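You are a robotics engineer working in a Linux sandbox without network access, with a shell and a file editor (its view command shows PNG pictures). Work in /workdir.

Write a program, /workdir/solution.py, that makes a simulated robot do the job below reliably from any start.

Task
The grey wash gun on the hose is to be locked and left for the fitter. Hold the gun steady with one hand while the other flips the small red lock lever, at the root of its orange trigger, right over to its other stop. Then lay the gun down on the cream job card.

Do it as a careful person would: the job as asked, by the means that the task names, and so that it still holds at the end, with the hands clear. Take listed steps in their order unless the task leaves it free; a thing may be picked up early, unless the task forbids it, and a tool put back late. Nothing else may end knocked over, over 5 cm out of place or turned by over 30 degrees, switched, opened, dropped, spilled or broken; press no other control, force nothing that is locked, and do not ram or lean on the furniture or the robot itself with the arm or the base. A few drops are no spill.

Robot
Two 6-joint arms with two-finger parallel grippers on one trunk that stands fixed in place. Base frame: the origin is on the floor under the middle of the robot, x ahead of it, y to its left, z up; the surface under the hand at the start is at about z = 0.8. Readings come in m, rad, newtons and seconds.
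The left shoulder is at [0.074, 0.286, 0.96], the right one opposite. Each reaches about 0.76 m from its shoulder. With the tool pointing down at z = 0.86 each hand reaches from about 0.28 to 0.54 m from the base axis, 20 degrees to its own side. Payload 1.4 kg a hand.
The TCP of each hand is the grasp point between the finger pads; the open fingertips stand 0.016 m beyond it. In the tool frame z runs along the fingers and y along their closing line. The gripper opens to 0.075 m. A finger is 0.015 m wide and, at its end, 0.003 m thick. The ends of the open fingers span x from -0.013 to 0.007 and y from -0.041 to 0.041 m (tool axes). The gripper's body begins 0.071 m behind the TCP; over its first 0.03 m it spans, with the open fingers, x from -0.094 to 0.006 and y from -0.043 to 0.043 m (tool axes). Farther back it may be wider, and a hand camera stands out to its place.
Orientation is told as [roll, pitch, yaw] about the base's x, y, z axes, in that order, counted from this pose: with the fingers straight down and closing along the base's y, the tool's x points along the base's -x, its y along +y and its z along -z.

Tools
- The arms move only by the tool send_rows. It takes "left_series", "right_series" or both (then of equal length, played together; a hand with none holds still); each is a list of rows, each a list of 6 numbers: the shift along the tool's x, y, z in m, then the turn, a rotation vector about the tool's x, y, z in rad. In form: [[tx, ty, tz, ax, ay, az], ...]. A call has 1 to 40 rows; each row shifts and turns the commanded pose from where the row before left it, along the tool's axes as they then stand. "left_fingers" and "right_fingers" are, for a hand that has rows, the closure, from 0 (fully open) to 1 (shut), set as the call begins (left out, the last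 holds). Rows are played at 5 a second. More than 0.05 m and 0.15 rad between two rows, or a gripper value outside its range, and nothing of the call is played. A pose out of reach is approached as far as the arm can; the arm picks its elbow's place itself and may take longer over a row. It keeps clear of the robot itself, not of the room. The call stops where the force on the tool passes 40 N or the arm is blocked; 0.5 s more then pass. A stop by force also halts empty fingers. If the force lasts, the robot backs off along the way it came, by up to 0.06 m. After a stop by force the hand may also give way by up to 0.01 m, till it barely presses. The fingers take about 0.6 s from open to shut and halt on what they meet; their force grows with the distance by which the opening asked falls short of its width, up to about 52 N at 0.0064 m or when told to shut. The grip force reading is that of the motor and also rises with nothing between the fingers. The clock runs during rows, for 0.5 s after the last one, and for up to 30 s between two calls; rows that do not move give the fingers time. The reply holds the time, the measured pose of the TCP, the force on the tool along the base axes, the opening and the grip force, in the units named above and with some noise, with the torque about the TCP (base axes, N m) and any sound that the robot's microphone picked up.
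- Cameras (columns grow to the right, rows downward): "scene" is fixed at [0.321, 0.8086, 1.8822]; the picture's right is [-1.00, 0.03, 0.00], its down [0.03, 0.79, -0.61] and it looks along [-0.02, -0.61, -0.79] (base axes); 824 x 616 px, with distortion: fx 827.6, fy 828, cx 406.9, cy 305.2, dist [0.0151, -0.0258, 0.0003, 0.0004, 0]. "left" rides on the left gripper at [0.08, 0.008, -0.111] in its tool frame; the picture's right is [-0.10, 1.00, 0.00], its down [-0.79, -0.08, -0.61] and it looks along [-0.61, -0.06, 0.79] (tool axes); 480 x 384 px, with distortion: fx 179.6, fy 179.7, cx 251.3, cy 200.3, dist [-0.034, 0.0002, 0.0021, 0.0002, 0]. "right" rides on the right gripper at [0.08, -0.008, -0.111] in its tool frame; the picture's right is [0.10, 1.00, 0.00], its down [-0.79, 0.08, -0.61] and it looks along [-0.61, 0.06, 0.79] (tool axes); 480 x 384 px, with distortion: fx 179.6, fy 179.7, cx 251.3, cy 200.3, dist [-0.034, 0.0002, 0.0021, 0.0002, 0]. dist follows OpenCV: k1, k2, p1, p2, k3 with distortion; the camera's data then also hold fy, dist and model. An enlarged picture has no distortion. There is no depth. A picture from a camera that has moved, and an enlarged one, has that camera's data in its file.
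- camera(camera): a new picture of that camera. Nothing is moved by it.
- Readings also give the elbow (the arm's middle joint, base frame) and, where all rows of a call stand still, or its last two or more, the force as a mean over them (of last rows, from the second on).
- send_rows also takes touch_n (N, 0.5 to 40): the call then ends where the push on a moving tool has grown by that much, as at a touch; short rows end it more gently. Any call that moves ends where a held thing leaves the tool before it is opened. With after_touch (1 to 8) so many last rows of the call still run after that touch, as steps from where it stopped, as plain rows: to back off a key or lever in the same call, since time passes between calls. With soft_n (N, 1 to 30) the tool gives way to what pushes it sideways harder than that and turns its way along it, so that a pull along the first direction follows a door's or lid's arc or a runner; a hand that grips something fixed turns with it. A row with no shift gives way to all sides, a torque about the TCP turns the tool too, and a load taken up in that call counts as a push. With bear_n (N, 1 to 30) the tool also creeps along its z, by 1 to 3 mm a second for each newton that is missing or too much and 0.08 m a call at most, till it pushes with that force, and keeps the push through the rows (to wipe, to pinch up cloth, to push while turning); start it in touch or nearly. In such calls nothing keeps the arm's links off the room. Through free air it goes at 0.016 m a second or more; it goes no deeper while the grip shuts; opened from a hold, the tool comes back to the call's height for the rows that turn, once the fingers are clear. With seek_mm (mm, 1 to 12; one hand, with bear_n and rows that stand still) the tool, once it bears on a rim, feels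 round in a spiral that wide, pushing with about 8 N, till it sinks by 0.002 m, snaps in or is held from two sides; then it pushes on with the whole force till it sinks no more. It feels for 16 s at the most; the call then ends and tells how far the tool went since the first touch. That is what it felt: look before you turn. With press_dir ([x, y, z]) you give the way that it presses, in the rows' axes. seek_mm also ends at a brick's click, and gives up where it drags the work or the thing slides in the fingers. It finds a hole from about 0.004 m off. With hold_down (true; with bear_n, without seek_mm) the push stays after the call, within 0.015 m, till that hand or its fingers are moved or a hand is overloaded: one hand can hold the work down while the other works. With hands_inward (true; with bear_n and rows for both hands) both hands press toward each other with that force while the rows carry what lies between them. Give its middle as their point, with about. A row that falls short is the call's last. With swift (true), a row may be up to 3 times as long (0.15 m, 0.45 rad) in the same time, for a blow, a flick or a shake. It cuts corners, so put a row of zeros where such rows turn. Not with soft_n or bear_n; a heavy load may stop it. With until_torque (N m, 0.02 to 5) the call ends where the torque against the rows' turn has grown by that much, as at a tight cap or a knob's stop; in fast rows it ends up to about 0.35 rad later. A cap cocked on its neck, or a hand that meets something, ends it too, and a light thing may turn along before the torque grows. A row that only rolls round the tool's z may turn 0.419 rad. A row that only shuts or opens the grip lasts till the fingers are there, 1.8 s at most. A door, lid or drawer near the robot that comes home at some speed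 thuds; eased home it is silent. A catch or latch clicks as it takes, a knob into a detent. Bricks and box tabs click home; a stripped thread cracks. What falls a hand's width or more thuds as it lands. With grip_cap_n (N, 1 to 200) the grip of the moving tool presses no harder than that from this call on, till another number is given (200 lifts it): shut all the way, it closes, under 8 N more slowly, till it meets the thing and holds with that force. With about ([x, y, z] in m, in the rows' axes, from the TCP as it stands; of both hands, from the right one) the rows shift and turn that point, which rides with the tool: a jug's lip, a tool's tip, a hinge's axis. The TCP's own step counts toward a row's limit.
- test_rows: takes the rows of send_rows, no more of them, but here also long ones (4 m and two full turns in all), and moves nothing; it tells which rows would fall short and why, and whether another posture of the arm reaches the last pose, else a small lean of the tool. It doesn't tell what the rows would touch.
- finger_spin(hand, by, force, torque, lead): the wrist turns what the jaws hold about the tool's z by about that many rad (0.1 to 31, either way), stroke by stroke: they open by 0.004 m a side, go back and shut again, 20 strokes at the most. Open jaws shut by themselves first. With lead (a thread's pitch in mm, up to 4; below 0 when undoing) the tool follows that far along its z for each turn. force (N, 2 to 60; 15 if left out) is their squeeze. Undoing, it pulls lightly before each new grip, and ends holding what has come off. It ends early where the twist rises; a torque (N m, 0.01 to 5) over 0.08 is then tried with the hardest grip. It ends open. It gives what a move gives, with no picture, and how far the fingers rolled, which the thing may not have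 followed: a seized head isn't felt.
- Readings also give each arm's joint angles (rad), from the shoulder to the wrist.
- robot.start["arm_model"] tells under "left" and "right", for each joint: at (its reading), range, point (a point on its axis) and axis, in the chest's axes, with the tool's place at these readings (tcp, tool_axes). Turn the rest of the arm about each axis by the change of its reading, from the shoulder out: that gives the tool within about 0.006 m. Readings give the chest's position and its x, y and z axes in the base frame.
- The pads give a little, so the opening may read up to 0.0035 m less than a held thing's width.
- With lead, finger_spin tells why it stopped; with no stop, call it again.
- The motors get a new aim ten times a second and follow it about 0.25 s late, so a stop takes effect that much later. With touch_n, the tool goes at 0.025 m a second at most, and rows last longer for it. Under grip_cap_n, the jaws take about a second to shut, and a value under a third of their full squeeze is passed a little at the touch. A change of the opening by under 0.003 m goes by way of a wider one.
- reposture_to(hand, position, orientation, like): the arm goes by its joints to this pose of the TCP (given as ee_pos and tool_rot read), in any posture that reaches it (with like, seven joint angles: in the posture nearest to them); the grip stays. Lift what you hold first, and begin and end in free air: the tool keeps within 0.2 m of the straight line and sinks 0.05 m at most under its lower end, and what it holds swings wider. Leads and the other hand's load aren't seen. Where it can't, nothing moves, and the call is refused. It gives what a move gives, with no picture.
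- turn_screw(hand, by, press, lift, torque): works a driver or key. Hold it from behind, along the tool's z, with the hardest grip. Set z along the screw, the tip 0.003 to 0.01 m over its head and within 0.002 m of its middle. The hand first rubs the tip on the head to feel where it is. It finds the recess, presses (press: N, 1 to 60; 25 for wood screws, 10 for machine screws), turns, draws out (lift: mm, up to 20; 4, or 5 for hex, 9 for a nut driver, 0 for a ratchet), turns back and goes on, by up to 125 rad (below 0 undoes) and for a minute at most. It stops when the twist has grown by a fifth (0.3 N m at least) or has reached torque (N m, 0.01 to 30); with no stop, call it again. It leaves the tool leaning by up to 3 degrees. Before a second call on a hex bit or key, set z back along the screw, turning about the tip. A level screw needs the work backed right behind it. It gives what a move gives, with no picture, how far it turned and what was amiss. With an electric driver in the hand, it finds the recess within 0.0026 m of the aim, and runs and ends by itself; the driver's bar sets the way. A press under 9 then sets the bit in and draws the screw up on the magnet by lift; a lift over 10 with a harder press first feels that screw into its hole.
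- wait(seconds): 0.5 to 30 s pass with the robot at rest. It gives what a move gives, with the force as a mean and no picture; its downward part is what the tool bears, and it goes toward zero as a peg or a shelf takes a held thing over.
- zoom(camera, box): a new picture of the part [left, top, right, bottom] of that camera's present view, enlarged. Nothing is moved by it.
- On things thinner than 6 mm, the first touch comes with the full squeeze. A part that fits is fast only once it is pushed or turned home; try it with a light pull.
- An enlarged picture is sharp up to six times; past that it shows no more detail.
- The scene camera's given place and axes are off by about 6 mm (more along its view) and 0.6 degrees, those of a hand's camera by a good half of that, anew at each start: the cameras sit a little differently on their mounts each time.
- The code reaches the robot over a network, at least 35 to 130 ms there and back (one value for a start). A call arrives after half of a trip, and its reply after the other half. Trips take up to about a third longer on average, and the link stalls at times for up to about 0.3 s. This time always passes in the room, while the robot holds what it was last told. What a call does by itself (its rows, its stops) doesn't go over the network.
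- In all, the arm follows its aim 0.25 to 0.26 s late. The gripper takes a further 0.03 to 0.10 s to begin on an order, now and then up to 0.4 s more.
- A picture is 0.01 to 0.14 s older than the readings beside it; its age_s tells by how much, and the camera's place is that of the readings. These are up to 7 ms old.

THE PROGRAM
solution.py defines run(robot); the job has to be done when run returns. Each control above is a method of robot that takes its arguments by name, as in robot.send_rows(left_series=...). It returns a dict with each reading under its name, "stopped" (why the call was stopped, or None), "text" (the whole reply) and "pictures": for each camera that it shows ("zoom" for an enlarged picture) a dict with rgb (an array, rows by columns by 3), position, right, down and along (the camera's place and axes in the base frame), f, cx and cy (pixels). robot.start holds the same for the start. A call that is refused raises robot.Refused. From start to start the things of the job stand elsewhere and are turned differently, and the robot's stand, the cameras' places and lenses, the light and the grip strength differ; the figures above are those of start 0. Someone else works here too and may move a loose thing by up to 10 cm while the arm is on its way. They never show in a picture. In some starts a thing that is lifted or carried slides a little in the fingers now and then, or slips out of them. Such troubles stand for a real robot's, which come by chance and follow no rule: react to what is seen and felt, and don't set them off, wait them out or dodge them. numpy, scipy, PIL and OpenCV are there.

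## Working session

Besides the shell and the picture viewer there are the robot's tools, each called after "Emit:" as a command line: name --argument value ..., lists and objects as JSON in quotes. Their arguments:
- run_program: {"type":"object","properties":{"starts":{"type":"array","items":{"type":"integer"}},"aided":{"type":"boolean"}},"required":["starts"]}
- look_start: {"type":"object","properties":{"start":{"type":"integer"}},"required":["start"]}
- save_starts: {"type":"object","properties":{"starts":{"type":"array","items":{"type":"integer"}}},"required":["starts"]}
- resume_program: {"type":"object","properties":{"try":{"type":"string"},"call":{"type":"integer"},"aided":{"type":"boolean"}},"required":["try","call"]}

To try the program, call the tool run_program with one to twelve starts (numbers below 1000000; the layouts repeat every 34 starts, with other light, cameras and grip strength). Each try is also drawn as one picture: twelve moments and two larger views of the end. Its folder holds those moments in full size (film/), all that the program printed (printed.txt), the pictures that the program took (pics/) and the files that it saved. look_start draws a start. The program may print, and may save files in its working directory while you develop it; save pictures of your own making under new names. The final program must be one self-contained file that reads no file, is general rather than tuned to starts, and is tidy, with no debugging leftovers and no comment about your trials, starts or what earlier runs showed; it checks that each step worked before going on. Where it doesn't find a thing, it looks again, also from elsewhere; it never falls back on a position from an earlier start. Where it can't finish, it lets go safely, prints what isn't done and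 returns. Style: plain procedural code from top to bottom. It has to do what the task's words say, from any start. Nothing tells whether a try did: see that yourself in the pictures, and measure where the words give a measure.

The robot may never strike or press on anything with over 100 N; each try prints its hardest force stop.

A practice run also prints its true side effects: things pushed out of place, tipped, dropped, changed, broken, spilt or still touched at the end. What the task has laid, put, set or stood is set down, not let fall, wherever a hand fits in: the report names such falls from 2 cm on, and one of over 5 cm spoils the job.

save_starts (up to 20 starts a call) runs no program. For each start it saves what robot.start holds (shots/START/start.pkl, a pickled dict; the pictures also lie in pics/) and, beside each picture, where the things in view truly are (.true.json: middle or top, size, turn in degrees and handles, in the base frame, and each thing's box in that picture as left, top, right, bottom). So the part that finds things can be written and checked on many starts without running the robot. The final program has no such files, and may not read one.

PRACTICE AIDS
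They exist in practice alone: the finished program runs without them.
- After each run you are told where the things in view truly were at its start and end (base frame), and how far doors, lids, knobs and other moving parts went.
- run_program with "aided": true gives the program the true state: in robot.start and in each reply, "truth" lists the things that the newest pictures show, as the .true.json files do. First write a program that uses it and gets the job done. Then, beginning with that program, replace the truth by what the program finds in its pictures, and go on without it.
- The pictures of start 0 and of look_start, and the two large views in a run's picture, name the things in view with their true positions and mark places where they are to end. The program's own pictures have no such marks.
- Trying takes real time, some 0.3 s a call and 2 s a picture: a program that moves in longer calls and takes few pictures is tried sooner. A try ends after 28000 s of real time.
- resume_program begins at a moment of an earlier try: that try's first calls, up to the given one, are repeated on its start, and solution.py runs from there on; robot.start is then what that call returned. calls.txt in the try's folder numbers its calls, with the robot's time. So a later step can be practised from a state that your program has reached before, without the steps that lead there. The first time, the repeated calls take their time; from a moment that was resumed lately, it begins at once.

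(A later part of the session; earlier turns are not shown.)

```bash
cd /workdir && wc -l main.py && cat main.py
```

```text
923 main.py
"""Lock the wash gun and lay it on the job card.

The left hand holds the gun by its grip while the shut right fingers push the red lever to its other
stop; then the gun is carried low over the bench to the card and set down. Where the left hand cannot
reach the gun, the right hand first brings it nearer. The arms are soft and their readings are off, so
every close move is steered by fitting a model of the gun to the picture of the hand's own camera.
"""
from itertools import product

import cv2
import numpy as np
from scipy import fft, ndimage
from scipy.spatial import ConvexHull
from scipy.spatial.transform import Rotation

BENCH = 0.8
GUN_LEVEL = BENCH + 0.012

# The gun's frame (mm): origin on the lever's pivot at half thickness, x down the grip, y toward
# the tail, z up. Each part is a convex solid, mirrored in z. Parts with no colour only hide others.
GUN_PARTS = {
    'lever': ('red', [(5.6, 2.0, 4.6), (-1.4, -4.6, 6.7), (13.2, -23.4, 4.9), (16.3, -16.2, 4.6)]),
    'trigger': ('orange', [(16.1, -2.9, 3.5), (17.2, -12.8, 3.3), (56.0, -32.8, 3.5), (55.6, -25.8, 3.5)]),
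    'tail': ('black', [(1.7, 67, 3), (8.4, 64.6, 2.3), (10.2, 54.5, 2.2), (-10.6, 49.3, 6.4), (-1.7, 65.1, 6.9),
                       (1.3, 64.6, 8.3), (7.1, 60.1, 6.7), (-3.7, 59.9, 8.7), (9.6, 48.8, 9), (-6, 42.6, 10.9),
                       (3, 48, 12), (8, 36, 11.5)]),
    'back': ('black', [(9.9, 49.5, 7.1), (37.5, 47.2, 5.7), (54.8, 41.8, 2.7), (71.3, 28.7, 4), (11, 45.3, 12.1),
                       (37.3, 42.3, 12.1), (52.4, 36.4, 8.6), (62.5, 25.3, 6.7), (14.4, 35.1, 9.5), (40, 30, 10),
                       (62.2, 18.1, 4.5)]),
    'head': ('', [(-1, 30, 13), (-10, 16, 13), (-5, 2, 13), (6, 12, 13), (24, 13, 13), (24, 34, 13), (0, 35, 11),
                  (24, 37, 11)]),
    'grip': ('', [(24, 13, 13), (24, 34, 13), (44, 32, 13), (64, 25, 13), (64, 5, 13), (24, 37, 11), (44, 35, 11),
                  (22, 5, 5), (54, -1, 5)]),
    'neck': ('', [(-3, 42, 9), (-11, 44, 3), (-16, 20, 7), (0, 20, 10), (3, 36, 10)]),
}
# Round parts of the barrel: x, y and radius at either end.
GUN_TUBES = {
    'sleeve': ('black', [(-15.6, -12.7, 11.5), (-21.5, -39.0, 11.2)]),
    'collar': ('', [(-12.9, -0.9, 10.8), (-16.2, -15.3, 10.8)]),
    'nozzle': ('', [(-20.9, -36.4, 10.5), (-23.9, -49.5, 10.5)]),
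}
GUN_CORNERS = np.array([(-28, -45, 0), (-10, 66, 0), (10, 66, 0), (70, 30, 0), (58, -33, 0)]) / 1000
GUN_MIDDLE = np.array([46, -1, 0]) / 1000
LEVER_PIVOT = np.array([1.1, -1.3, 0]) / 1000
LEVER_TRAVEL = np.radians(30)
LEVER_AT_STOP = np.radians(28)
ANY_LEVER = (0, LEVER_TRAVEL / 2, LEVER_TRAVEL)

# One finger of the shut gripper in the tool's frame (mm), and the point that is steered.
FINGER_PARTS = {
    'tip': [(6.2, 0, 15), (6.2, 1.6, 15), (-5.4, 0, 14.7), (-6, 1.8, 15), (6.5, 0, -12), (7, 6.1, -12.4),
            (-30.4, 1.1, -12), (-33, 6.5, -12)],
    'root': [(6.5, 0, -12), (7, 6.1, -12.4), (-30.4, 1.1, -12), (-33, 6.5, -12), (6.5, 2, -50), (7.2, 23, -53),
             (-59.6, 1.4, -55), (-79.4, 26.7, -47)],
}
TIP = np.array([0, 0, 0.015])
FULL_OPENING = 0.075
DOWN = np.diag([-1.0, 1.0, -1.0])

# The card's print as boxes (mm from its middle, along and across the lines) with their ink cover.
CARD_PRINT = [(-54, -19, 20, 32, 0.5), (-12, 30, 20, 32, 0.5), (37, 54, 20, 32, 0.4), (-54, 0, 6, 13, 0.4),
              (9, 54, 6, 13, 0.4), (-16, 16, -6, 2, 0.4), (-61, 61, 17, 18, 0.5), (-61, 61, 34, 35, 0.5),
              (-61, 61, -35, -34, 0.5), (-61, -60, -35, 35, 0.5), (60, 61, -35, 35, 0.5)]
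CARD_HALF = (0.062, 0.037)
CARD_AREA = np.array([(0.15, -0.35), (0.72, 0.65)])
CELL = 0.0025

# The joints that move, and how far friction makes each trail its command (rad).
JOINTS = [0, 1, 3, 4, 5, 6]
PLAY = np.array([2.6, 9.4, 6.4, 5.1, 6.0, 3.8]) / 1000

# A hand's work in the gun's frame: fingertip and way back from there (mm), attitude (degrees), opening (m).
ON_GRIP = dict(tip=(49, 23, -8.3), back=(0, -0.08, 1), attitude=(-10, -25, 0), opening=0.060)
AT_LEVER = dict(tip=(7.5, -33, -4), back=(-0.43, -0.64, 1), attitude=(-80, 27, 28), opening=0.0)
LEVER_PATH = [(9, -26, -4), (12, -21, -4), (13.5, -17, -4), (14, -15.5, -4), (14, -15.5, -4)]
GRIP_WIDTH = (0.038, 0.056)
LIFT = 0.022

# Where each hand waits and turns, in front of its shoulder and clear of the cabinet door.
REST = {'left': np.array([0.29, 0.19, 0.95]), 'right': np.array([0.28, -0.26, 0.95])}
OTHER = {'left': 'right', 'right': 'left'}

# What is known during a run: the newest reading, the cameras, the joints' slack and what is held.
state = {}


# ---------------------------------------------------------------- geometry

def mm(values):
    return np.array(values, float) / 1000


def about_z(angle):
    return Rotation.from_euler('z', angle).as_matrix()


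def turn_between(first, second):
    return Rotation.from_matrix(second @ first.T).as_rotvec()


def attitude(heading, lean, side):
    """Tool axes: the gripper's body points to heading and the hand leans that way and sideways."""
    return Rotation.from_euler('ZXY', [heading, side, lean], degrees=True).as_matrix() @ DOWN


def frame_of(pose):
    """A pose is x, y, z, two tilts and the yaw; that of the gun ends with the lever's angle."""
    return pose[:3], Rotation.from_rotvec([pose[3], pose[4], 0]).as_matrix() @ about_z(pose[5])


def lying_flat(gun):
    return np.r_[gun[:2], GUN_LEVEL, 0, 0, gun[5:]]


def point_of(pose, points):
    origin, axes = frame_of(pose)
    return origin + points @ axes.T


def middle_of(gun):
    return point_of(gun, GUN_MIDDLE)[:2]


def placed(pose, parts):
    origin, axes = frame_of(pose)
    return {name: (colour, corners @ axes.T + origin) for name, (colour, corners) in parts.items()}


def gun_shape(gun):
    parts = {name: (colour, np.vstack([mm(half), mm(half) * [1, 1, -1]]))
             for name, (colour, half) in GUN_PARTS.items()}
    parts['lever'] = ('red', (parts['lever'][1] - LEVER_PIVOT) @ about_z(gun[6]).T + LEVER_PIVOT)
    around = np.arange(16) * np.pi / 8
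    for name, (colour, ends) in GUN_TUBES.items():
        ends = mm(ends)
        way = (ends[1, :2] - ends[0, :2]) / np.linalg.norm(ends[1, :2] - ends[0, :2])
        ring = np.c_[-way[1] * np.cos(around), way[0] * np.cos(around), np.sin(around)]
        parts[name] = (colour, np.vstack([[x, y, 0] + radius * ring for x, y, radius in ends]))
    return placed(gun, parts)


def finger_shape(mount, width):
    return placed(mount, {(name, side): ('black', (mm(corners) + [0, width / 2, 0]) * [1, side, 1])
                          for name, corners in FINGER_PARTS.items() for side in (1, -1)})


def project(picture, points):
    ray = np.asarray(points, float) - picture['position']
    depth = np.maximum(ray @ picture['along'], 1e-3)
    x, y = ray @ picture['right'] / depth, ray @ picture['down'] / depth
    if 'dist' in picture:
        k1, k2, p1, p2, k3 = picture['dist']
        r = np.minimum(x * x + y * y, 6)
        radial = 1 + k1 * r + k2 * r ** 2 + k3 * r ** 3
        x, y = (x * radial + 2 * p1 * x * y + p2 * (r + 2 * x * x),
                y * radial + p1 * (r + 2 * y * y) + 2 * p2 * x * y)
    return np.stack([picture['cx'] + picture['f'] * x, picture['cy'] + picture.get('fy', picture['f']) * y], -1)


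def on_level(picture, pixel, z):
    lens = np.array([[picture['f'], 0, picture['cx']], [0, picture.get('fy', picture['f']), picture['cy']], [0, 0, 1]])
    distortion = np.array(picture.get('dist', np.zeros(5)), float)
    x, y = cv2.undistortPoints(np.array([[pixel]], float), lens, distortion)[0, 0]
    ray = picture['along'] + x * picture['right'] + y * picture['down']
    return picture['position'] + ray * (z - picture['position'][2]) / ray[2]


def seen_from(picture, origin, axes):
    """The same picture with its camera told in another frame."""
    moved = dict(picture, position=axes.T @ (picture['position'] - origin))
    for key in ('right', 'down', 'along'):
        moved[key] = axes.T @ picture[key]
    return moved


# ---------------------------------------------------------------- pictures

def ramp(value, zero, one):
    return np.clip((value - zero) / (one - zero), 0, 1)


def blur(image, sigma):
    return cv2.GaussianBlur(image, (0, 0), sigma)


def colour_maps(picture):
    image = blur(picture['rgb'].astype(np.float32), 0.8)
    grey = image.mean(2)
    white = np.median(image[grey >= np.percentile(grey, 60)], axis=0)
    r, g, b = np.moveaxis(image / np.maximum(white, 1), 2, 0)
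    vivid = ramp((r - b) / (r + b + 0.12), 0.15, 0.4)
    hue = (g - b) / np.maximum(r - b, 0.02)
    return {'red': vivid * ramp(hue, 0.27, 0.13),
            'orange': vivid * ramp(hue, 0.15, 0.29) * ramp(hue, 0.8, 0.65),
            'black': ramp(np.maximum(r, g), 0.55, 0.15) * (1 - vivid)}


def hidden(eye, points, faces):
    """Which of the points lie behind the convex solid with these faces."""
    at_eye = faces[:, :3] @ eye + faces[:, 3]
    slope = (points - eye) @ faces[:, :3].T
    cut = -at_eye / np.where(np.abs(slope) < 1e-12, 1e-12, slope)
    return np.where(slope < 0, cut, 0).max(1) < np.minimum(np.where(slope > 0, cut, 1).min(1), 0.995)


def outlines(picture, parts, screens):
    """Visible points on the outline of each coloured part, as weights of the part's corners."""
    eye, size = picture['position'], np.array(picture['rgb'].shape[1::-1])
    faces = {name: ConvexHull(corners).equations for name, (_, corners) in parts.items()}
    screens = [ConvexHull(corners).equations for corners in screens]
    found = []
    for name, (colour, corners) in parts.items():
        if not colour or ((corners - eye) @ picture['along']).min() < 0.01:
            continue
        pixels = project(picture, corners)
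        first = ConvexHull(pixels).vertices
        second = np.roll(first, -1)
        counts = np.minimum(np.linalg.norm(pixels[second] - pixels[first], axis=1) / 4 + 0.5, 150).astype(int)
        share = np.concatenate([(np.arange(n) + 0.5) / max(n, 1) for n in counts])[:, None]
        first, second = np.repeat(first, counts), np.repeat(second, counts)
        mix = np.eye(len(corners))[first] * (1 - share) + np.eye(len(corners))[second] * share
        points, along = mix @ corners, pixels[second] - pixels[first]
        at, normal = project(picture, points), along[:, ::-1] * [1, -1] / np.linalg.norm(along, axis=1)[:, None]
        visible = (at > 4).all(1) & (at < size - 5).all(1)
        for other, (other_colour, _) in parts.items():
            if other != name:
                visible &= ~hidden(eye, points + (points - eye) * (other_colour == colour), faces[other])
        for screen in screens:
            visible &= ~hidden(eye, points, screen)
        if visible.any():
            found.append(dict(name=name, colour=colour, mix=mix[visible], at=at[visible], normal=normal[visible]))
    return found


def nearest_edges(maps, line, reach):
    """For each outline point, where its colour ends across the outline, and how clearly."""
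    steps = np.arange(-reach - 4, reach + 4.01, 0.5)
    probes = line['at'][:, None] + steps[None, :, None] * line['normal'][:, None]
    profile = ndimage.map_coordinates(maps[line['colour']], [probes[..., 1], probes[..., 0]], order=1, mode='nearest')
    fall = -5 * ndimage.gaussian_filter1d(profile, 2.0, axis=1, order=1)
    best = (fall * np.exp(-0.5 * (steps / reach) ** 2) * (np.abs(steps) <= reach)).argmax(1)
    return line['at'] + steps[best, None] * line['normal'], ramp(fall[np.arange(len(best)), best], 0.1, 0.35)


def fit_shape(picture, maps, shape, pose, prior, spread, screens=()):
    """Move the pose till the shape's outlines lie on edges. Gives it and each part's matches."""
    for reach in (24, 16, 12, 8, 6, 4, 3, 3):
        lines = outlines(picture, shape(pose), screens)
        if not lines:
            return pose, {}
        edges, clarity = map(np.concatenate, zip(*[nearest_edges(maps, line, reach) for line in lines]))
        normals = np.vstack([line['normal'] for line in lines])
        misses = []
        for nudge in np.vstack([np.zeros(len(pose)), 1e-5 * np.eye(len(pose))]):
            parts = shape(pose + nudge)
            points = np.vstack([line['mix'] @ parts[line['name']][1] for line in lines])
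            misses.append(((project(picture, points) - edges) * normals).sum(1))
        miss, slope = misses[0], (np.array(misses[1:]) - misses[0]).T / 1e-5
        step = np.zeros(len(pose))
        for _ in range(4):
            weight = clarity / (1 + (3 * (miss + slope @ step) / reach) ** 2) / reach ** 2
            step = -np.linalg.solve(slope.T @ (weight[:, None] * slope) + np.diag(1 / spread ** 2),
                                    slope.T @ (weight * miss) + (pose - prior) / spread ** 2)
        pose = pose + step
    matches = np.split(clarity * (np.abs(miss + slope @ step) < 2.5), np.cumsum([len(line['at']) for line in lines]))
    return pose, {line['name']: match for line, match in zip(lines, matches)}


def slide_onto_gun(picture, maps, gun, screens):
    """Shift the guess across the picture to where its outlines enclose the right colours."""
    shifts = np.arange(-120, 121, 3)
    score = np.zeros((len(shifts), len(shifts)))
    for line in outlines(picture, gun_shape(gun), screens):
        colour = blur(maps[line['colour']], 3) * (1 if line['colour'] == 'black' else 2)
        for sign in (1, -1):
            at = line['at'] - sign * 4 * line['normal']
            columns = np.clip(at[:, 0, None, None] + shifts[None, None, :], 0, colour.shape[1] - 1).astype(int)
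            rows = np.clip(at[:, 1, None, None] + shifts[None, :, None], 0, colour.shape[0] - 1).astype(int)
            score += sign * colour[rows, columns].sum(0)
    down, right = shifts[list(np.unravel_index(score.argmax(), score.shape))]
    scale = (gun[:3] - picture['position']) @ picture['along'] / picture['f']
    return np.r_[gun[:3] + scale * (right * picture['right'] + down * picture['down']), gun[3:]]


def spot_gun(picture):
    """A rough pose from a red and an orange patch of the right sizes, side by side, or None."""
    maps, patches = colour_maps(picture), {}
    for colour in ('red', 'orange'):
        _, _, stats, middles = cv2.connectedComponentsWithStats((maps[colour] > 0.5).astype(np.uint8))
        patches[colour] = [(on_level(picture, middle, GUN_LEVEL), area)
                           for middle, area in zip(middles[1:], stats[1:, 4]) if area >= 4]
    best, gun = 14, None
    for lever, red in patches['red']:
        pixel = (np.linalg.norm(lever - picture['position']) / picture['f']) ** 2
        for trigger, orange in patches['orange']:
            cost = (((np.linalg.norm(trigger - lever) - 0.028) / 0.008) ** 2
                    + (np.log(red * pixel / 250e-6) / 0.6) ** 2 + (np.log(orange * pixel / 380e-6) / 0.6) ** 2)
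            if cost < best and 0.15 < lever[0] < 0.8 and abs(lever[1]) < 0.7:
                yaw = np.arctan2(trigger[1] - lever[1], trigger[0] - lever[0]) + 0.33 + 0.3 * state['lever']
< truncated lines 302-559 >
...ER)
    return gun


def lookouts():
    """Names one camera after another, moving the free hands to other places in between."""
    yield from ('scene', 'left', 'right')
    for hand, tip in (('left', (0.30, 0.30, 0.97)), ('right', (0.27, -0.30, 0.97)), ('left', (0.36, 0.12, 0.95)),
                      ('left', (0.40, 0.36, 0.95)), ('right', (0.33, -0.16, 0.95))):
        go_to_rest(hand, attitude(0, -10, 0))
        send(hand, [(np.array(tip), attitude(0, -10, 0))])
        yield from ('scene', hand)
        go_to_rest(hand)


def find_gun():
    """The pose of the gun on the bench, by the first camera that shows it."""
    for name in lookouts():
        gun = see_gun(name)
        if gun is not None:
            camera = camera_of(name)
            return lying_flat(np.r_[on_level(camera, project(camera, gun[:3]), GUN_LEVEL), gun[3:]])
    raise RuntimeError('the wash gun was not found')


def marks_around(name, pose, half):
    origin, axes = frame_of(pose)
    return bench_marks(seen_from(close_view(name, origin[None], 1.1 * half), origin, axes), half)


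def find_card():
    """The card's middle. Also notes the marks of its print, by which it is known when half hidden."""
    for name in lookouts():
        score, card = match_card(whole_view(name), finger_screens(name))
        if score > 0.66:
            places, looks = marks_around(name, card, 0.085)
            inside = (np.abs(places) < CARD_HALF).all(1)
            state['print'] = places[inside], looks[inside]
            return card[:2]
    raise RuntimeError('the job card was not found')


def follow_card(name, pose):
    """The card's middle as this camera sees it near a pose that lies on the bench, or None."""
    (print_places, print_looks), (places, looks) = state['print'], marks_around(name, pose, 0.19)
    if min(len(print_looks), len(looks)) < 7:
        return None
    pairs = np.array([(best.queryIdx, best.trainIdx) for best, second in cv2.BFMatcher().knnMatch(print_looks, looks, 2)
                      if best.distance < 0.8 * second.distance])
    if len(pairs) < 7:
        return None
    move, agreeing = cv2.estimateAffinePartial2D(1000 * print_places[pairs[:, 0]], 1000 * places[pairs[:, 1]],
                                                 ransacReprojThreshold=2)
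    if move is None or agreeing.sum() < 7 or abs(np.hypot(*move[0, :2]) - 1) > 0.15:
        return None
    return point_of(pose, mm([*move[:, 2], 0]))[:2]


# ---------------------------------------------------------------- handling the gun

def on_the_way(work, height):
    """The point (mm) of the way to this work that lies so high over the gun's middle plane."""
    return np.add(work['tip'], np.multiply(work['back'], height - work['tip'][2]))


def pose_at(gun, work, height):
    return point_of(lying_flat(gun), mm(on_the_way(work, height))), about_z(gun[5]) @ attitude(*work['attitude'])


def can_take(hand, gun):
    """Whether the hand reaches the gun's grip with something to spare."""
    tip, axes = pose_at(gun, ON_GRIP, 60)
    outward = (tip - REST[hand]) * [1, 1, 0]
    tip = tip + 0.02 * outward / np.linalg.norm(outward)
    return reachable(hand, [(REST[hand], axes), (tip, axes), (tip - [0, 0, 0.06], axes)])


def steer(hand, gun, points, work, step=0.01):
    """Glide the true fingertip through points (mm) of the gun, which this hand has just seen."""
    (tip, axes), (true_tip, true_axes), yaw = read_pose(hand), tip_on_gun(hand, gun), about_z(gun[5])
    return glide(hand, tip + (mm(points) - true_tip) @ yaw.T,
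                 yaw @ attitude(*work['attitude']) @ true_axes.T @ yaw.T @ axes, step)


def hover(hand, gun, work):
    """Bring the hand over its work, following a gun that was moved. Gives the gun as seen, or None."""
    for _ in range(3):
        target = pose_at(gun, work, 60)
        if not reachable(hand, [target]):
            go_to_rest(hand, target[1])
        if not reachable(hand, [target]) or not send(hand, [target], width=work['opening']):
            return None
        seen = see_gun(hand, gun)
        if seen is None or (np.linalg.norm(seen[:2] - gun[:2]) < 0.04 and abs(seen[5] - gun[5]) < 0.25):
            return seen
        gun = seen
    return None


def close_in(hand, gun, work):
    """Lower the fingertips into the narrow place at this work, by stages that are each checked."""
    for height, tolerance in ((26, (3, 2, 8)), (9, (3, 2.3, 5)), (work['tip'][2], (3.5, 3, 1.8))):
        point, miss = on_the_way(work, height), np.full(3, np.inf)
        for _ in range(6):
            if gun is None or not steer(hand, gun, point, work, 0.007):
                return None
            gun = fit_gun(hand, gun)
            if gun is None:
                return None
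            before, miss = miss, 1000 * tip_on_gun(hand, gun)[0] - point
            landed = miss[2] > tolerance[2] and abs(before[2] - miss[2]) < 0.7
            if landed and miss[2] > 4:
                return None
            if (np.abs(miss) < tolerance)[:2 if landed else 3].all():
                break
        else:
            return None
    return gun


def still_holds(hand):
    return hand in state['held'] and GRIP_WIDTH[0] < opening(hand) < GRIP_WIDTH[1]


def held_gun(hand):
    """The pose of the gun in this hand, from where the hand's camera last saw it."""
    gun, (tip, axes) = state['held'][hand]
    new_tip, new_axes = read_pose(hand)
    turn = turn_between(axes, new_axes)[2]
    return np.r_[new_tip + about_z(turn) @ (gun[:3] - tip), gun[3:5], gun[5] + turn, state['lever']]


def height_held(hand):
    return held_gun(hand)[2] - state['lying'][hand][2]


def check_hold(hand):
    """Whether the gun is still in the fingers. Notes how it now sits there."""
    gun = fit_gun(hand, held_gun(hand), 0.02) if still_holds(hand) else None
    if gun is not None:
        state['held'][hand] = gun, read_pose(hand)
    return still_holds(hand)


def take(hand, gun):
    """Close the hand on the gun's grip. False if that failed; the hand is then empty and raised."""
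    gun = close_in(hand, hover(hand, gun, ON_GRIP), ON_GRIP)
    if gun is not None:
        state['held'][hand] = gun, read_pose(hand)
        set_fingers(hand, 0)
        if check_hold(hand):
            state['lying'][hand] = held_gun(hand)
            return True
    let_go(hand)
    return False


def carry(hand, place, yaw=0):
    """Lift the gun a little and take its middle level to this place, or as near as the arm reaches.

    False if the gun was lost or the arm was stopped.
    """
    for _ in range(2):
        short = LIFT - height_held(hand)
        if short > 0.005 and not (glide(hand, read_pose(hand)[0] + [0, 0, short], step=0.006) and check_hold(hand)):
            return False
    gun, (tip, axes) = held_gun(hand), read_pose(hand)
    inward = (REST[hand][:2] - place) / np.linalg.norm(REST[hand][:2] - place)
    for back, swing in product((0, 0.015, 0.04), (0, -0.3, 0.3)):
        turn = about_z(yaw + swing - gun[5])
        goal = np.r_[place + back * inward + turn[:2, :2] @ (tip[:2] - middle_of(gun)),
                     tip[2] + LIFT - height_held(hand)]
        if reachable(hand, [(goal, turn @ axes)]):
            return glide(hand, goal, turn @ axes, 0.012) and check_hold(hand)
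    return False


def set_down(hand):
    """Lower the held gun straight down till the bench takes it."""
    spot, axes = read_pose(hand)
    for _ in range(4):
        height = height_held(hand)
        if not still_holds(hand) or height < -0.001:
            return
        glide(hand, np.r_[spot[:2], read_pose(hand)[0][2] - height - 0.003], axes, 0.005)
        if height_held(hand) > height - 0.0015:
            return


def let_go(hand):
    """Set down what the hand holds, open and rise."""
    if still_holds(hand) and hand in state['lying']:
        set_down(hand)
    if state['held'].pop(hand, None) is not None and opening(hand) > 0.02:
        set_fingers(hand, opening(hand) + 0.010)
    rise(hand)


def push_lever(gun):
    """Push the lever over with the shut right fingers. True if it is then seen at its stop."""
    gun = close_in('right', hover('right', gun, AT_LEVER), AT_LEVER)
    if gun is None or not still_holds('left'):
        return False
    tip, enough = AT_LEVER['tip'], LEVER_AT_STOP
    for point in LEVER_PATH:
        before = gun[6]
        seen = fit_gun('right', gun, levers=(before,)) if steer('right', gun, point, AT_LEVER, 0.003) else None
        if seen is None:
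            break
        gun, tip = seen, 1000 * tip_on_gun('right', seen)[0]
        state['lever'] = np.clip(gun[6], 0, LEVER_TRAVEL)
        off_track = abs(tip[0] - point[0]) > 6
        if off_track or (gun[6] > LEVER_AT_STOP and gun[6] - before < np.radians(1)):
            break
    else:
        # The finger went the whole way, which leaves the lever no room short of its stop.
        enough -= np.radians(3)
    steer('right', gun, [(tip[0], *AT_LEVER['tip'][1:]), on_the_way(AT_LEVER, 27)], AT_LEVER, 0.006)
    gun = fit_gun('right', gun, levers=ANY_LEVER)
    if gun is None:
        return False
    state['lever'] = np.clip(gun[6], 0, LEVER_TRAVEL)
    return gun[6] > enough


def card_from_hand(hand, aim):
    """The card's middle as the carrying hand's camera sees it near this aim, or None."""
    gun = held_gun(hand)
    bench = np.r_[gun[:2], state['lying'][hand][2:5], 0]
    between = (middle_of(gun) + 2 * aim) / 3
    return follow_card(hand, np.r_[point_of(bench, np.r_[between - gun[:2], 0]), bench[3:]])


def card_from_gun(gun):
    """The way from the lying gun's middle to that of the card, or None if too little of the card shows."""
    for name in ('scene', 'left', 'right'):
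        seen = see_gun(name, gun)
        card = None if seen is None else follow_card(name, seen)
        if card is not None:
            return card - middle_of(seen)
    return None


# ---------------------------------------------------------------- the job

def working_place(gun, card):
    """Where both hands reach the gun's middle: short of the card and drawn back from the door."""
    return np.array([max(0.38, gun[0] - 0.085), np.clip(card[1] - 0.14, -0.10, -0.07)])


def hold_gun(hand, place):
    """Get the gun into this hand. Where that cannot reach it, the other hand brings it to the place."""
    for _ in range(10):
        if still_holds(hand):
            return
        let_go(hand)
        let_go(OTHER[hand])
        clear_view()
        gun = state['found'] = find_gun()
        clear_view()
        if can_take(hand, gun) or not can_take(OTHER[hand], gun):
            take(hand, gun)
        elif take(OTHER[hand], gun):
            carry(OTHER[hand], place)
    if not still_holds(hand):
        raise RuntimeError('the wash gun could not be gripped')


def lock_gun(place):
    """Hold the gun at the working place with the left hand and flip its lever with the right."""
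    for _ in range(8):
        hold_gun('left', place)
        gun = held_gun('left')
        if np.linalg.norm(middle_of(gun) - place) > 0.03 or abs(gun[5]) > 0.15:
            if not carry('left', place):
                let_go('left')
                continue
            set_down('left')
        go_to_rest('right', attitude(*AT_LEVER['attitude']))
        if check_hold('left'):
            locked = push_lever(held_gun('left'))
            rise('right', read_pose('right')[1][:, 2])
            go_to_rest('right')
            if locked:
                state['lever'] = LEVER_TRAVEL
                return
    raise RuntimeError('the lock lever was not brought to its stop')


def hose_swing(place):
    """Roughly how far the stiff hose turns the free gun at this place, from how it lay at first."""
    ahead, aside = place - state['home']
    return -2.6 * ahead - 0.3 * np.tanh(aside / 0.15)


def bring_over_card(hand, card):
    """Carry the gun over the card, looking for that anew at each stage. False if the gun was lost."""
    # The hand and the camera that found the gun disagree a little on places; the gun tells by how much.
    found = state['found']
    skew = state['lying'][hand][:2] - found[:2]
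    if np.linalg.norm(skew) > 0.03:
        skew = np.zeros(2)
    aim = card + skew
    for stage in range(6):
        seen = follow_card('scene', np.r_[card, GUN_LEVEL, 0, 0, 0])
        if seen is not None and np.linalg.norm(seen - card) > 0.03:
            card = aim = seen
        middle = middle_of(held_gun(hand))
        seen = card_from_hand(hand, aim) if np.linalg.norm(aim - middle) < 0.17 else None
        aim = aim if seen is None else seen
        distance = np.linalg.norm(aim - middle)
        if stage > 0 and distance < 0.006:
            break
        yaw = np.clip(found[5] + hose_swing(aim) - hose_swing(middle_of(found)), -0.45, 0.45)
        goal = aim + 0.12 * (middle - aim) / distance if distance > 0.17 else aim
        if not carry(hand, goal, yaw):
            return False
    return True


def lay_on_card(place, card):
    """Lay the gun on the card, and once more if it is then seen off the middle. Gives the gun as it lies."""
    for attempt in range(8):
        laid = np.r_[card - GUN_MIDDLE[:2], GUN_LEVEL, 0, 0, 0, LEVER_TRAVEL]
        hand = 'right' if not can_take('left', laid) and can_take('right', laid) else 'left'
        hold_gun(hand, place)
        arrived = bring_over_card(hand, card)
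        let_go(hand)
        if not arrived:
            continue
        clear_view()
        gun = find_gun()
        off = card_from_gun(gun)
        card = card if off is None else middle_of(gun) + off
        allowed = 0.025 if off is None else min(0.012 + 0.003 * attempt, 0.025)
        if np.linalg.norm(card - middle_of(gun)) < allowed:
            return gun
    raise RuntimeError('the gun does not lie on the job card')


def run(robot):
    state.clear()
    state.update({'robot': robot, 'reading': robot.start, 'lever': 0.0, 'held': {}, 'lying': {},
                  'slack': {}, 'mount': {}, 'lens': {'scene': robot.start['pictures']['scene']}})
    for hand in ('left', 'right'):
        state['slack'][hand] = np.zeros(6)
        state['lens'][hand] = seen_from(robot.start['pictures'][hand], *tool_frame(hand))
        state['mount'][hand] = find_mount(hand)
    locked = False
    try:
        gun = find_gun()
        card = find_card()
        state['home'], place = middle_of(gun), working_place(gun, card)
        for _ in range(3):
            lock_gun(place)
            locked = True
            gun = lay_on_card(place, card)
            locked = gun[6] > 0.8 * LEVER_TRAVEL
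            if locked:
                return
            state['lever'], card = max(gun[6], 0), middle_of(gun)
        raise RuntimeError('the lock lever does not stay at its stop')
    except (RuntimeError, robot.Refused) as trouble:
        print('Not done:', 'laying the gun on the card' if locked else 'locking the gun and laying it on the card',
              f'({trouble})')
        let_go('right')
        let_go('left')
```

```bash
cd /workdir && sed -n 298,562p main.py
```

```text
            if cost < best and 0.15 < lever[0] < 0.8 and abs(lever[1]) < 0.7:
                yaw = np.arctan2(trigger[1] - lever[1], trigger[0] - lever[0]) + 0.33 + 0.3 * state['lever']
                origin = lever - about_z(yaw + state['lever']) @ mm((8, -9, 0))
                best, gun = cost, np.r_[origin, 0, 0, yaw, state['lever']]
    return gun


def card_pattern(yaw):
    sheet = np.zeros((165, 165, 2), np.float32)
    sheet[82 - 68:82 + 68, 82 - 43:82 + 43, 1] = 1
    for u0, u1, v0, v1, cover in CARD_PRINT:
        sheet[82 + u0:82 + u1, 82 + v0:82 + v1, 0] = cover
    sheet = cv2.warpAffine(sheet, cv2.getRotationMatrix2D((82, 82), np.degrees(yaw), 1), (165, 165))
    sheet = cv2.resize(sheet, (66, 66), interpolation=cv2.INTER_AREA)
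    return blur(sheet[..., 0], 0.8), sheet[..., 1]


def match_card(picture, screens):
    """The best match of the card's print on the bench: its score and its pose, or None."""
    low, high = CARD_AREA
    nx, ny = np.round((high - low) / CELL).astype(int)
    xs, ys = low[0] + (np.arange(2 * nx) - 0.5) * CELL / 2, low[1] + (np.arange(2 * ny) - 0.5) * CELL / 2
    points = np.stack(np.broadcast_arrays(xs[:, None], ys[None, :], BENCH), -1)
    pixels = project(picture, points).astype(np.float32)
    image = picture['rgb'].astype(np.float32)
    for corners in screens:
        cv2.fillConvexPoly(image, cv2.convexHull(project(picture, corners).round().astype(np.int32)), (0, 0, 0))
    top = cv2.resize(cv2.remap(image, pixels[..., 0], pixels[..., 1], cv2.INTER_LINEAR), (ny, nx),
                     interpolation=cv2.INTER_AREA)
    grey = top.mean(2)
    best = 0.0, None
    if not grey.any():
        return best

    # Dark things and streaks longer than the card (rails, edges) are left out of the comparison.
    ink = np.clip(1 - grey / np.maximum(cv2.morphologyEx(grey, cv2.MORPH_CLOSE, np.ones((5, 5))), 1), 0, 0.5)
    dark = blur(grey, 1.5) < 0.52 * np.percentile(grey[grey > 0], 75)
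    marked = ndimage.binary_dilation(blur(ink, 1) > 0.08, np.ones((3, 1))) | dark
    clear = cv2.erode((~dark & ~ndimage.binary_opening(marked, np.ones((1, 65)))).astype(np.float32), np.ones((5, 5)))
    ink = blur(ink * clear, 0.7) * clear
    yellow = np.log((top[..., 0] + top[..., 1] + 2) / (2 * top[..., 2] + 2)) * clear
    cream = blur(yellow, 7) / (blur(clear, 7) + 1e-4) - blur(yellow, 28) / (blur(clear, 28) + 1e-4)

    size = [fft.next_fast_len(n + 34, True) for n in grey.shape]
    spectra = fft.rfft2(np.array([clear, ink, ink * ink]), size)
    for yaw in np.radians(np.arange(0, 360, 6)):
        pattern, area = card_pattern(yaw)
        kernels = fft.rfft2(np.array([area, pattern * area, pattern ** 2 * area])[:, ::-1, ::-1], size)
        sums = fft.irfft2(spectra[[0, 1, 2, 0, 0, 1]] * kernels[[0, 0, 0, 1, 2, 1]], size)
        count, i, ii, t, tt, it = sums[:, 33:33 + nx, 33:33 + ny]
        count, shown = np.maximum(count, 1), np.clip(t / (pattern * area).sum(), 0, 1)
        spread = np.maximum(ii - i * i / count + count * 0.015 ** 2, 1e-6) * np.maximum(tt - t * t / count, 1e-3)
        score = (it - i * t / count) / np.sqrt(spread) * shown ** 0.35 * (shown > 0.25)
        score *= 0.85 + 0.15 * ramp(cream, 0, 0.02)
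        cell = np.unravel_index(score.argmax(), score.shape)
        if score[cell] > best[0]:
            best = float(score[cell]), np.r_[low + (np.array(cell) + 0.5) * CELL, GUN_LEVEL, 0, 0, yaw]
    return best


def bench_marks(picture, half):
    """Places and looks of the marks on the bench, in a picture that is told in a lying thing's frame."""
    steps = np.arange(-half, half, 0.0005)
    points = np.stack(np.broadcast_arrays(steps[:, None], steps[None, :], BENCH - GUN_LEVEL), -1)
    pixels = project(picture, points).astype(np.float32)
    top = cv2.remap(blur(picture['rgb'].astype(np.float32).mean(2), 0.6), pixels[..., 0], pixels[..., 1],
                    cv2.INTER_LINEAR)
    top = np.clip(top * 200 / max(np.percentile(top, 80), 40), 0, 255).astype(np.uint8)
    marks, looks = cv2.SIFT_create(contrastThreshold=0.02).detectAndCompute(top, None)
    if not marks:
        return np.zeros((0, 2)), np.zeros((0, 128), np.float32)
    return np.array([mark.pt[::-1] for mark in marks]) * 0.0005 - half, looks


# ---------------------------------------------------------------- moving

def read_pose(hand):
    """The fingertip's place and the tool's axes, as the motors tell them."""
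    axes = Rotation.from_euler('xyz', state['reading'][hand + '_tool_rot']).as_matrix() @ DOWN
    return np.array(state['reading'][hand + '_ee_pos']) + axes @ TIP, axes


def tool_frame(hand):
    tip, axes = read_pose(hand)
    return tip - axes @ TIP, axes


def opening(hand):
    return state['reading'][hand + '_gripper_width']


def jacobian(hand):
    model, angles = state['robot'].start['arm_model'][hand], state['reading'][hand + '_joint angles']
    origin, axes = np.array(state['reading']['chest position']), np.array(state['reading']['chest axes']).T
    tip, columns = read_pose(hand)[0], []
    for j in JOINTS:
        axis, point = np.array(model['axis'][j]) / np.linalg.norm(model['axis'][j]), np.array(model['point'][j])
        columns.append(np.r_[np.cross(axes @ axis, tip - axes @ point - origin), axes @ axis])
        turn = Rotation.from_rotvec(axis * (angles[j] - model['at'][j])).as_matrix()
        origin, axes = origin + axes @ (point - turn @ point), axes @ turn
    return np.array(columns).T


def joint_turns(hand, poses):
    """Roughly how far each joint turns from one pose to the next."""
    jac = jacobian(hand)
    return [np.linalg.solve(jac, np.r_[next_tip - tip, turn_between(axes, next_axes)])
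            for (tip, axes), (next_tip, next_axes) in zip(poses, poses[1:])]


def rows_through(poses, step, turn=0.12):
    """Rows that take the fingertip from the first pose through the others in straight lines."""
    rows = []
    for (tip, axes), (next_tip, next_axes) in zip(poses, poses[1:]):
        spin = Rotation.from_matrix(axes.T @ next_axes).as_rotvec()
        n = max(1, int(np.ceil(max(np.linalg.norm(next_tip - tip) / step, np.linalg.norm(spin) / turn))))
        for i in range(n):
            before, after = (axes @ Rotation.from_rotvec(spin * k / n).as_matrix() for k in (i, i + 1))
            rows.append(np.r_[before.T @ ((next_tip - tip) / n - (after - before) @ TIP), spin / n].tolist())
    return rows


def reachable(hand, poses):
    rows = rows_through([read_pose(hand)] + poses, 0.06, 0.25)[:40]
    return 'fall short' not in state['robot'].test_rows(**{hand + '_series': rows})['text']


def send(hand, poses, step=0.03, width=None, pause=0):
    """Move through the poses, keeping track of each joint's slack. False if the arm was stopped."""
    poses = [read_pose(hand)] + poses
    rows = rows_through(poses, step) + [[0.0] * 6] * pause
    fingers = {} if width is None else {hand + '_fingers': float(np.clip(1 - width / FULL_OPENING, 0, 1))}
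    for first in range(0, len(rows), 40):
        reply = state['reading'] = state['robot'].send_rows(**{hand + '_series': rows[first:first + 40]}, **fingers)
        if reply['stopped'] or 'out of reach' in reply['text']:
            state['slack'][hand] = np.zeros(6)
            return False
    for turns in joint_turns(hand, poses):
        state['slack'][hand] = np.clip(state['slack'][hand] + turns, -PLAY, PLAY)
    return True


def set_fingers(hand, width):
    return send(hand, [], width=width, pause=5)


def glide(hand, tips, axes=None, step=0.01):
    """Bring the fingertip closely through these places, taking up the joints' slack before each."""
    jac, start = jacobian(hand), read_pose(hand)
    wanted = [start] + [(tip, start[1] if axes is None else axes) for tip in np.atleast_2d(tips)]
    slack, poses = state['slack'][hand], []
    for turns, *leg in zip(joint_turns(hand, wanted), wanted, wanted[1:]):
        slack = slack + (PLAY * np.sign(turns) - slack) * np.clip(np.abs(turns) / 0.003, 0, 1)
        lead = jac @ (slack - state['slack'][hand])
        poses += [(tip + lead[:3], Rotation.from_rotvec(lead[3:]).as_matrix() @ now) for tip, now in leg]
    return send(hand, poses, step)


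def rise(hand, way=(0, 0, 1)):
    """Take the fingertips this way till they are clear of what lies on the bench."""
    for _ in range(3):
        tip = read_pose(hand)[0]
        if tip[2] < BENCH + 0.058:
            glide(hand, tip + np.divide(way, way[2]) * (BENCH + 0.07 - tip[2]), step=0.012)


def go_to_rest(hand, axes=None):
    rise(hand)
    tip, now = read_pose(hand)
    axes = now if axes is None else axes
    if np.linalg.norm(tip - REST[hand]) < 0.02 and np.linalg.norm(turn_between(now, axes)) < 0.1:
        return
    over = np.r_[(tip[:2] + 2 * REST[hand][:2]) / 3, max(tip[2], 0.9)]
    if not send(hand, [(over, now), (REST[hand], now), (REST[hand], axes)]):
        send(hand, [(REST[hand], axes)])


def clear_view():
    go_to_rest('left')
    go_to_rest('right')


# ---------------------------------------------------------------- looking

def camera_of(name):
    if name == 'scene':
        return state['lens'][name]
    origin, axes = tool_frame(name)
    return seen_from(state['lens'][name], -axes.T @ origin, axes.T)


def whole_view(name):
    return state['robot'].camera(camera=name)['pictures'][name]


def close_view(name, points, margin):
    """An enlarged picture that holds the points with this margin (m) around them."""
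    camera = camera_of(name)
    pixels, size = project(camera, points), np.array(camera['rgb'].shape[1::-1])
    margin *= camera['f'] / np.linalg.norm(points.mean(0) - camera['position'])
    half = np.clip((np.ptp(pixels, axis=0) / 2 / size).max() + margin / size[0], 1 / 12, 1 / 2) * size
    middle = np.clip((pixels.min(0) + pixels.max(0)) / 2, half, size - half)
    box = [int(edge) for edge in np.r_[middle - half, middle + half]]
    return state['robot'].zoom(camera=name, box=box)['pictures']['zoom']


def find_mount(hand):
    """Where the fingers truly are for this hand's camera, which sits a little off its given place."""
    origin, axes = tool_frame(hand)
    width = opening(hand)
    tips = np.array([(0.006, side * 0.04, z) for side in (1, -1) for z in (0.015, -0.012)]) @ axes.T + origin
    picture = seen_from(close_view(hand, tips, 0.012), origin, axes)
    return fit_shape(picture, colour_maps(picture), lambda mount: finger_shape(mount, width), np.zeros(6),
                     np.zeros(6), np.array([0.003] * 3 + [0.006] * 3))[0]


def finger_screens(name):
    if name == 'scene':
        return []
    origin, axes = tool_frame(name)
    grow = mm([(x, y, z) for x in (-1.2, 1.2) for y in (-1.2, 1.2) for z in (-1.2, 1.2)])
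    return [(corners[:, None] + grow).reshape(-1, 3) @ axes.T + origin
            for _, corners in finger_shape(state['mount'][name], opening(name)).values()]


def tip_on_gun(hand, gun):
    """The true fingertip and tool axes in the frame of the gun as this hand's camera saw it."""
    origin, axes = tool_frame(hand)
    shift, turn = frame_of(state['mount'][hand])
    pivot, gun_axes = frame_of(gun)
    return gun_axes.T @ (origin + axes @ (shift + turn @ TIP) - pivot), gun_axes.T @ axes @ turn


def fit_gun(name, guess, margin=0.012, turns=(0,), levers=()):
    """The gun's pose near a guess, from an enlarged picture of this camera, or None.

    The fit is begun with the guess turned by each of the turns. Given angles to begin the lever
    with, it also measures the lever's angle.
    """
    picture = close_view(name, point_of(guess, GUN_CORNERS), margin)
    maps, screens = colour_maps(picture), finger_screens(name)
    spread = (0.03, 0.03, 0.006, 0.02, 0.02, 0.3) if name == 'scene' else (0.02, 0.02, 0.012, 0.06, 0.06, 0.15)
    spread = np.r_[spread, 0.3 if levers else 0.002]
    best, gun = 0, None
    for turn, lever in product(turns, levers or guess[6:]):
        start = slide_onto_gun(picture, maps, np.r_[guess[:5], guess[5] + turn, lever], screens)
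        prior = start if name in state['held'] else lying_flat(start)
        pose, matches = fit_shape(picture, maps, gun_shape, start, prior, spread, screens)
        telling = np.concatenate([matches.get(part, []) for part in ('lever', 'trigger', 'sleeve')])
        if len(telling) >= 30 and telling.mean() > 0.45 and (telling - 0.3).sum() > best:
            best, gun = (telling - 0.3).sum(), pose
    return gun


def see_gun(name, guess=None):
    """The gun as this camera sees it, near the guess or else anywhere in its view, or None."""
    gun = None if guess is None else fit_gun(name, guess, 0.02)
    if gun is None:
        guess = spot_gun(whole_view(name))
        gun = None if guess is None else fit_gun(name, guess, 0.02, (0, -0.2, 0.2), ANY_LEVER)
    return gun


def lookouts():
    """Names one camera after another, moving the free hands to other places in between."""
```

```bash
cd /workdir && ls && ls runs | tail -30 && cat ends.py && cat res.py
```

```text
__pycache__
ba.py
baf.py
bal.py
base.py
card.py
clash.py
dbg.py
ed.py
ends.py
exp.py
fm.py
kv.py
lg.py
lib.py
main.py
main_012.py
main_tail.py
mk.sh
model.pkl
mont.py
mot.py
pics
rel.py
res.py
runs
shots
solution.py
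start0
summ.py
t.py
t2.py
trick.py
v
vis.py
zm.py
015_start29
015_start30
015_start32
015_start33
015_start7
016_start0
017_start100
017_start103
017_start106
017_start109
017_start112
017_start115
017_start118
017_start121
017_start124
017_start127
017_start130
017_start133
018_start102
018_start104
018_start107
018_start108
018_start113
018_start115
018_start116
018_start117
018_start129
018_start131
018_start132
018_start135
import sys,glob,cv2,numpy as np,pickle
ims=[]
for d in sorted(glob.glob(sys.argv[1]+'*')):
    f=sorted(glob.glob(d+'/film/*.png'))[-1]
    g=sorted(glob.glob(d+'/pics/*zoom*.png'))
    im=cv2.imread(g[-1]) if g else cv2.imread(f)
    im=cv2.resize(im,(412,308),interpolation=cv2.INTER_AREA)
    cv2.putText(im,d.split('/')[-1],(5,18),0,0.55,(0,255,255),2);ims.append(im)
while len(ims)%4: ims.append(np.zeros_like(ims[0]))
cv2.imwrite('v/ends.png',np.vstack([np.hstack(ims[i:i+4]) for i in range(0,len(ims),4)]))
import sys,glob,re,numpy as np
for d in sorted(glob.glob('runs/'+sys.argv[1]+'*')):
    L=open(d+'/log.txt').read()
    first=re.search(r'card (0\.\d+)',L)[1]
    scores=re.findall(r'   card (\S+)',L)
    fl=re.findall(r'follow (\w+) (None|\[)',L)
    print(d[5:],'cardscore',scores,'marks',re.search(r'marks (\d+)',L)[1],'pushes',L.count('> push_lever'),'takes',L.count('> take'),'rej',L.count('REJECTED'),'follow',''.join(n[0] if v=='[' else n[0].upper() for n,v in fl),
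      'finders',''.join(x[0] for x in re.findall(r'> find_gun\n(?:.*REJECTED.*\n.*\n|.*go_to_rest.*\n)*\s+look\d+ (\w+)',L)),'maxF',max(np.linalg.norm(eval(f)) for f in re.findall(r'F (\[[^]]*\])',L)).round(1))
```

```bash
cd /workdir && sed -i 's/^GUN_MIDDLE = np.array(\[46, -1, 0\])/GUN_MIDDLE = np.array([48, -3, 0])/' main.py && grep -n '^GUN_MIDDLE' main.py && cp main.py solution.py && python3 -c "import ast;ast.parse(open('solution.py').read())" && grep -n "open(\|truth\|print(" solution.py
```

```text
43:GUN_MIDDLE = np.array([48, -3, 0]) / 1000
920:        print('Not done:', 'laying the gun on the card' if locked else 'locking the gun and laying it on the card',
```

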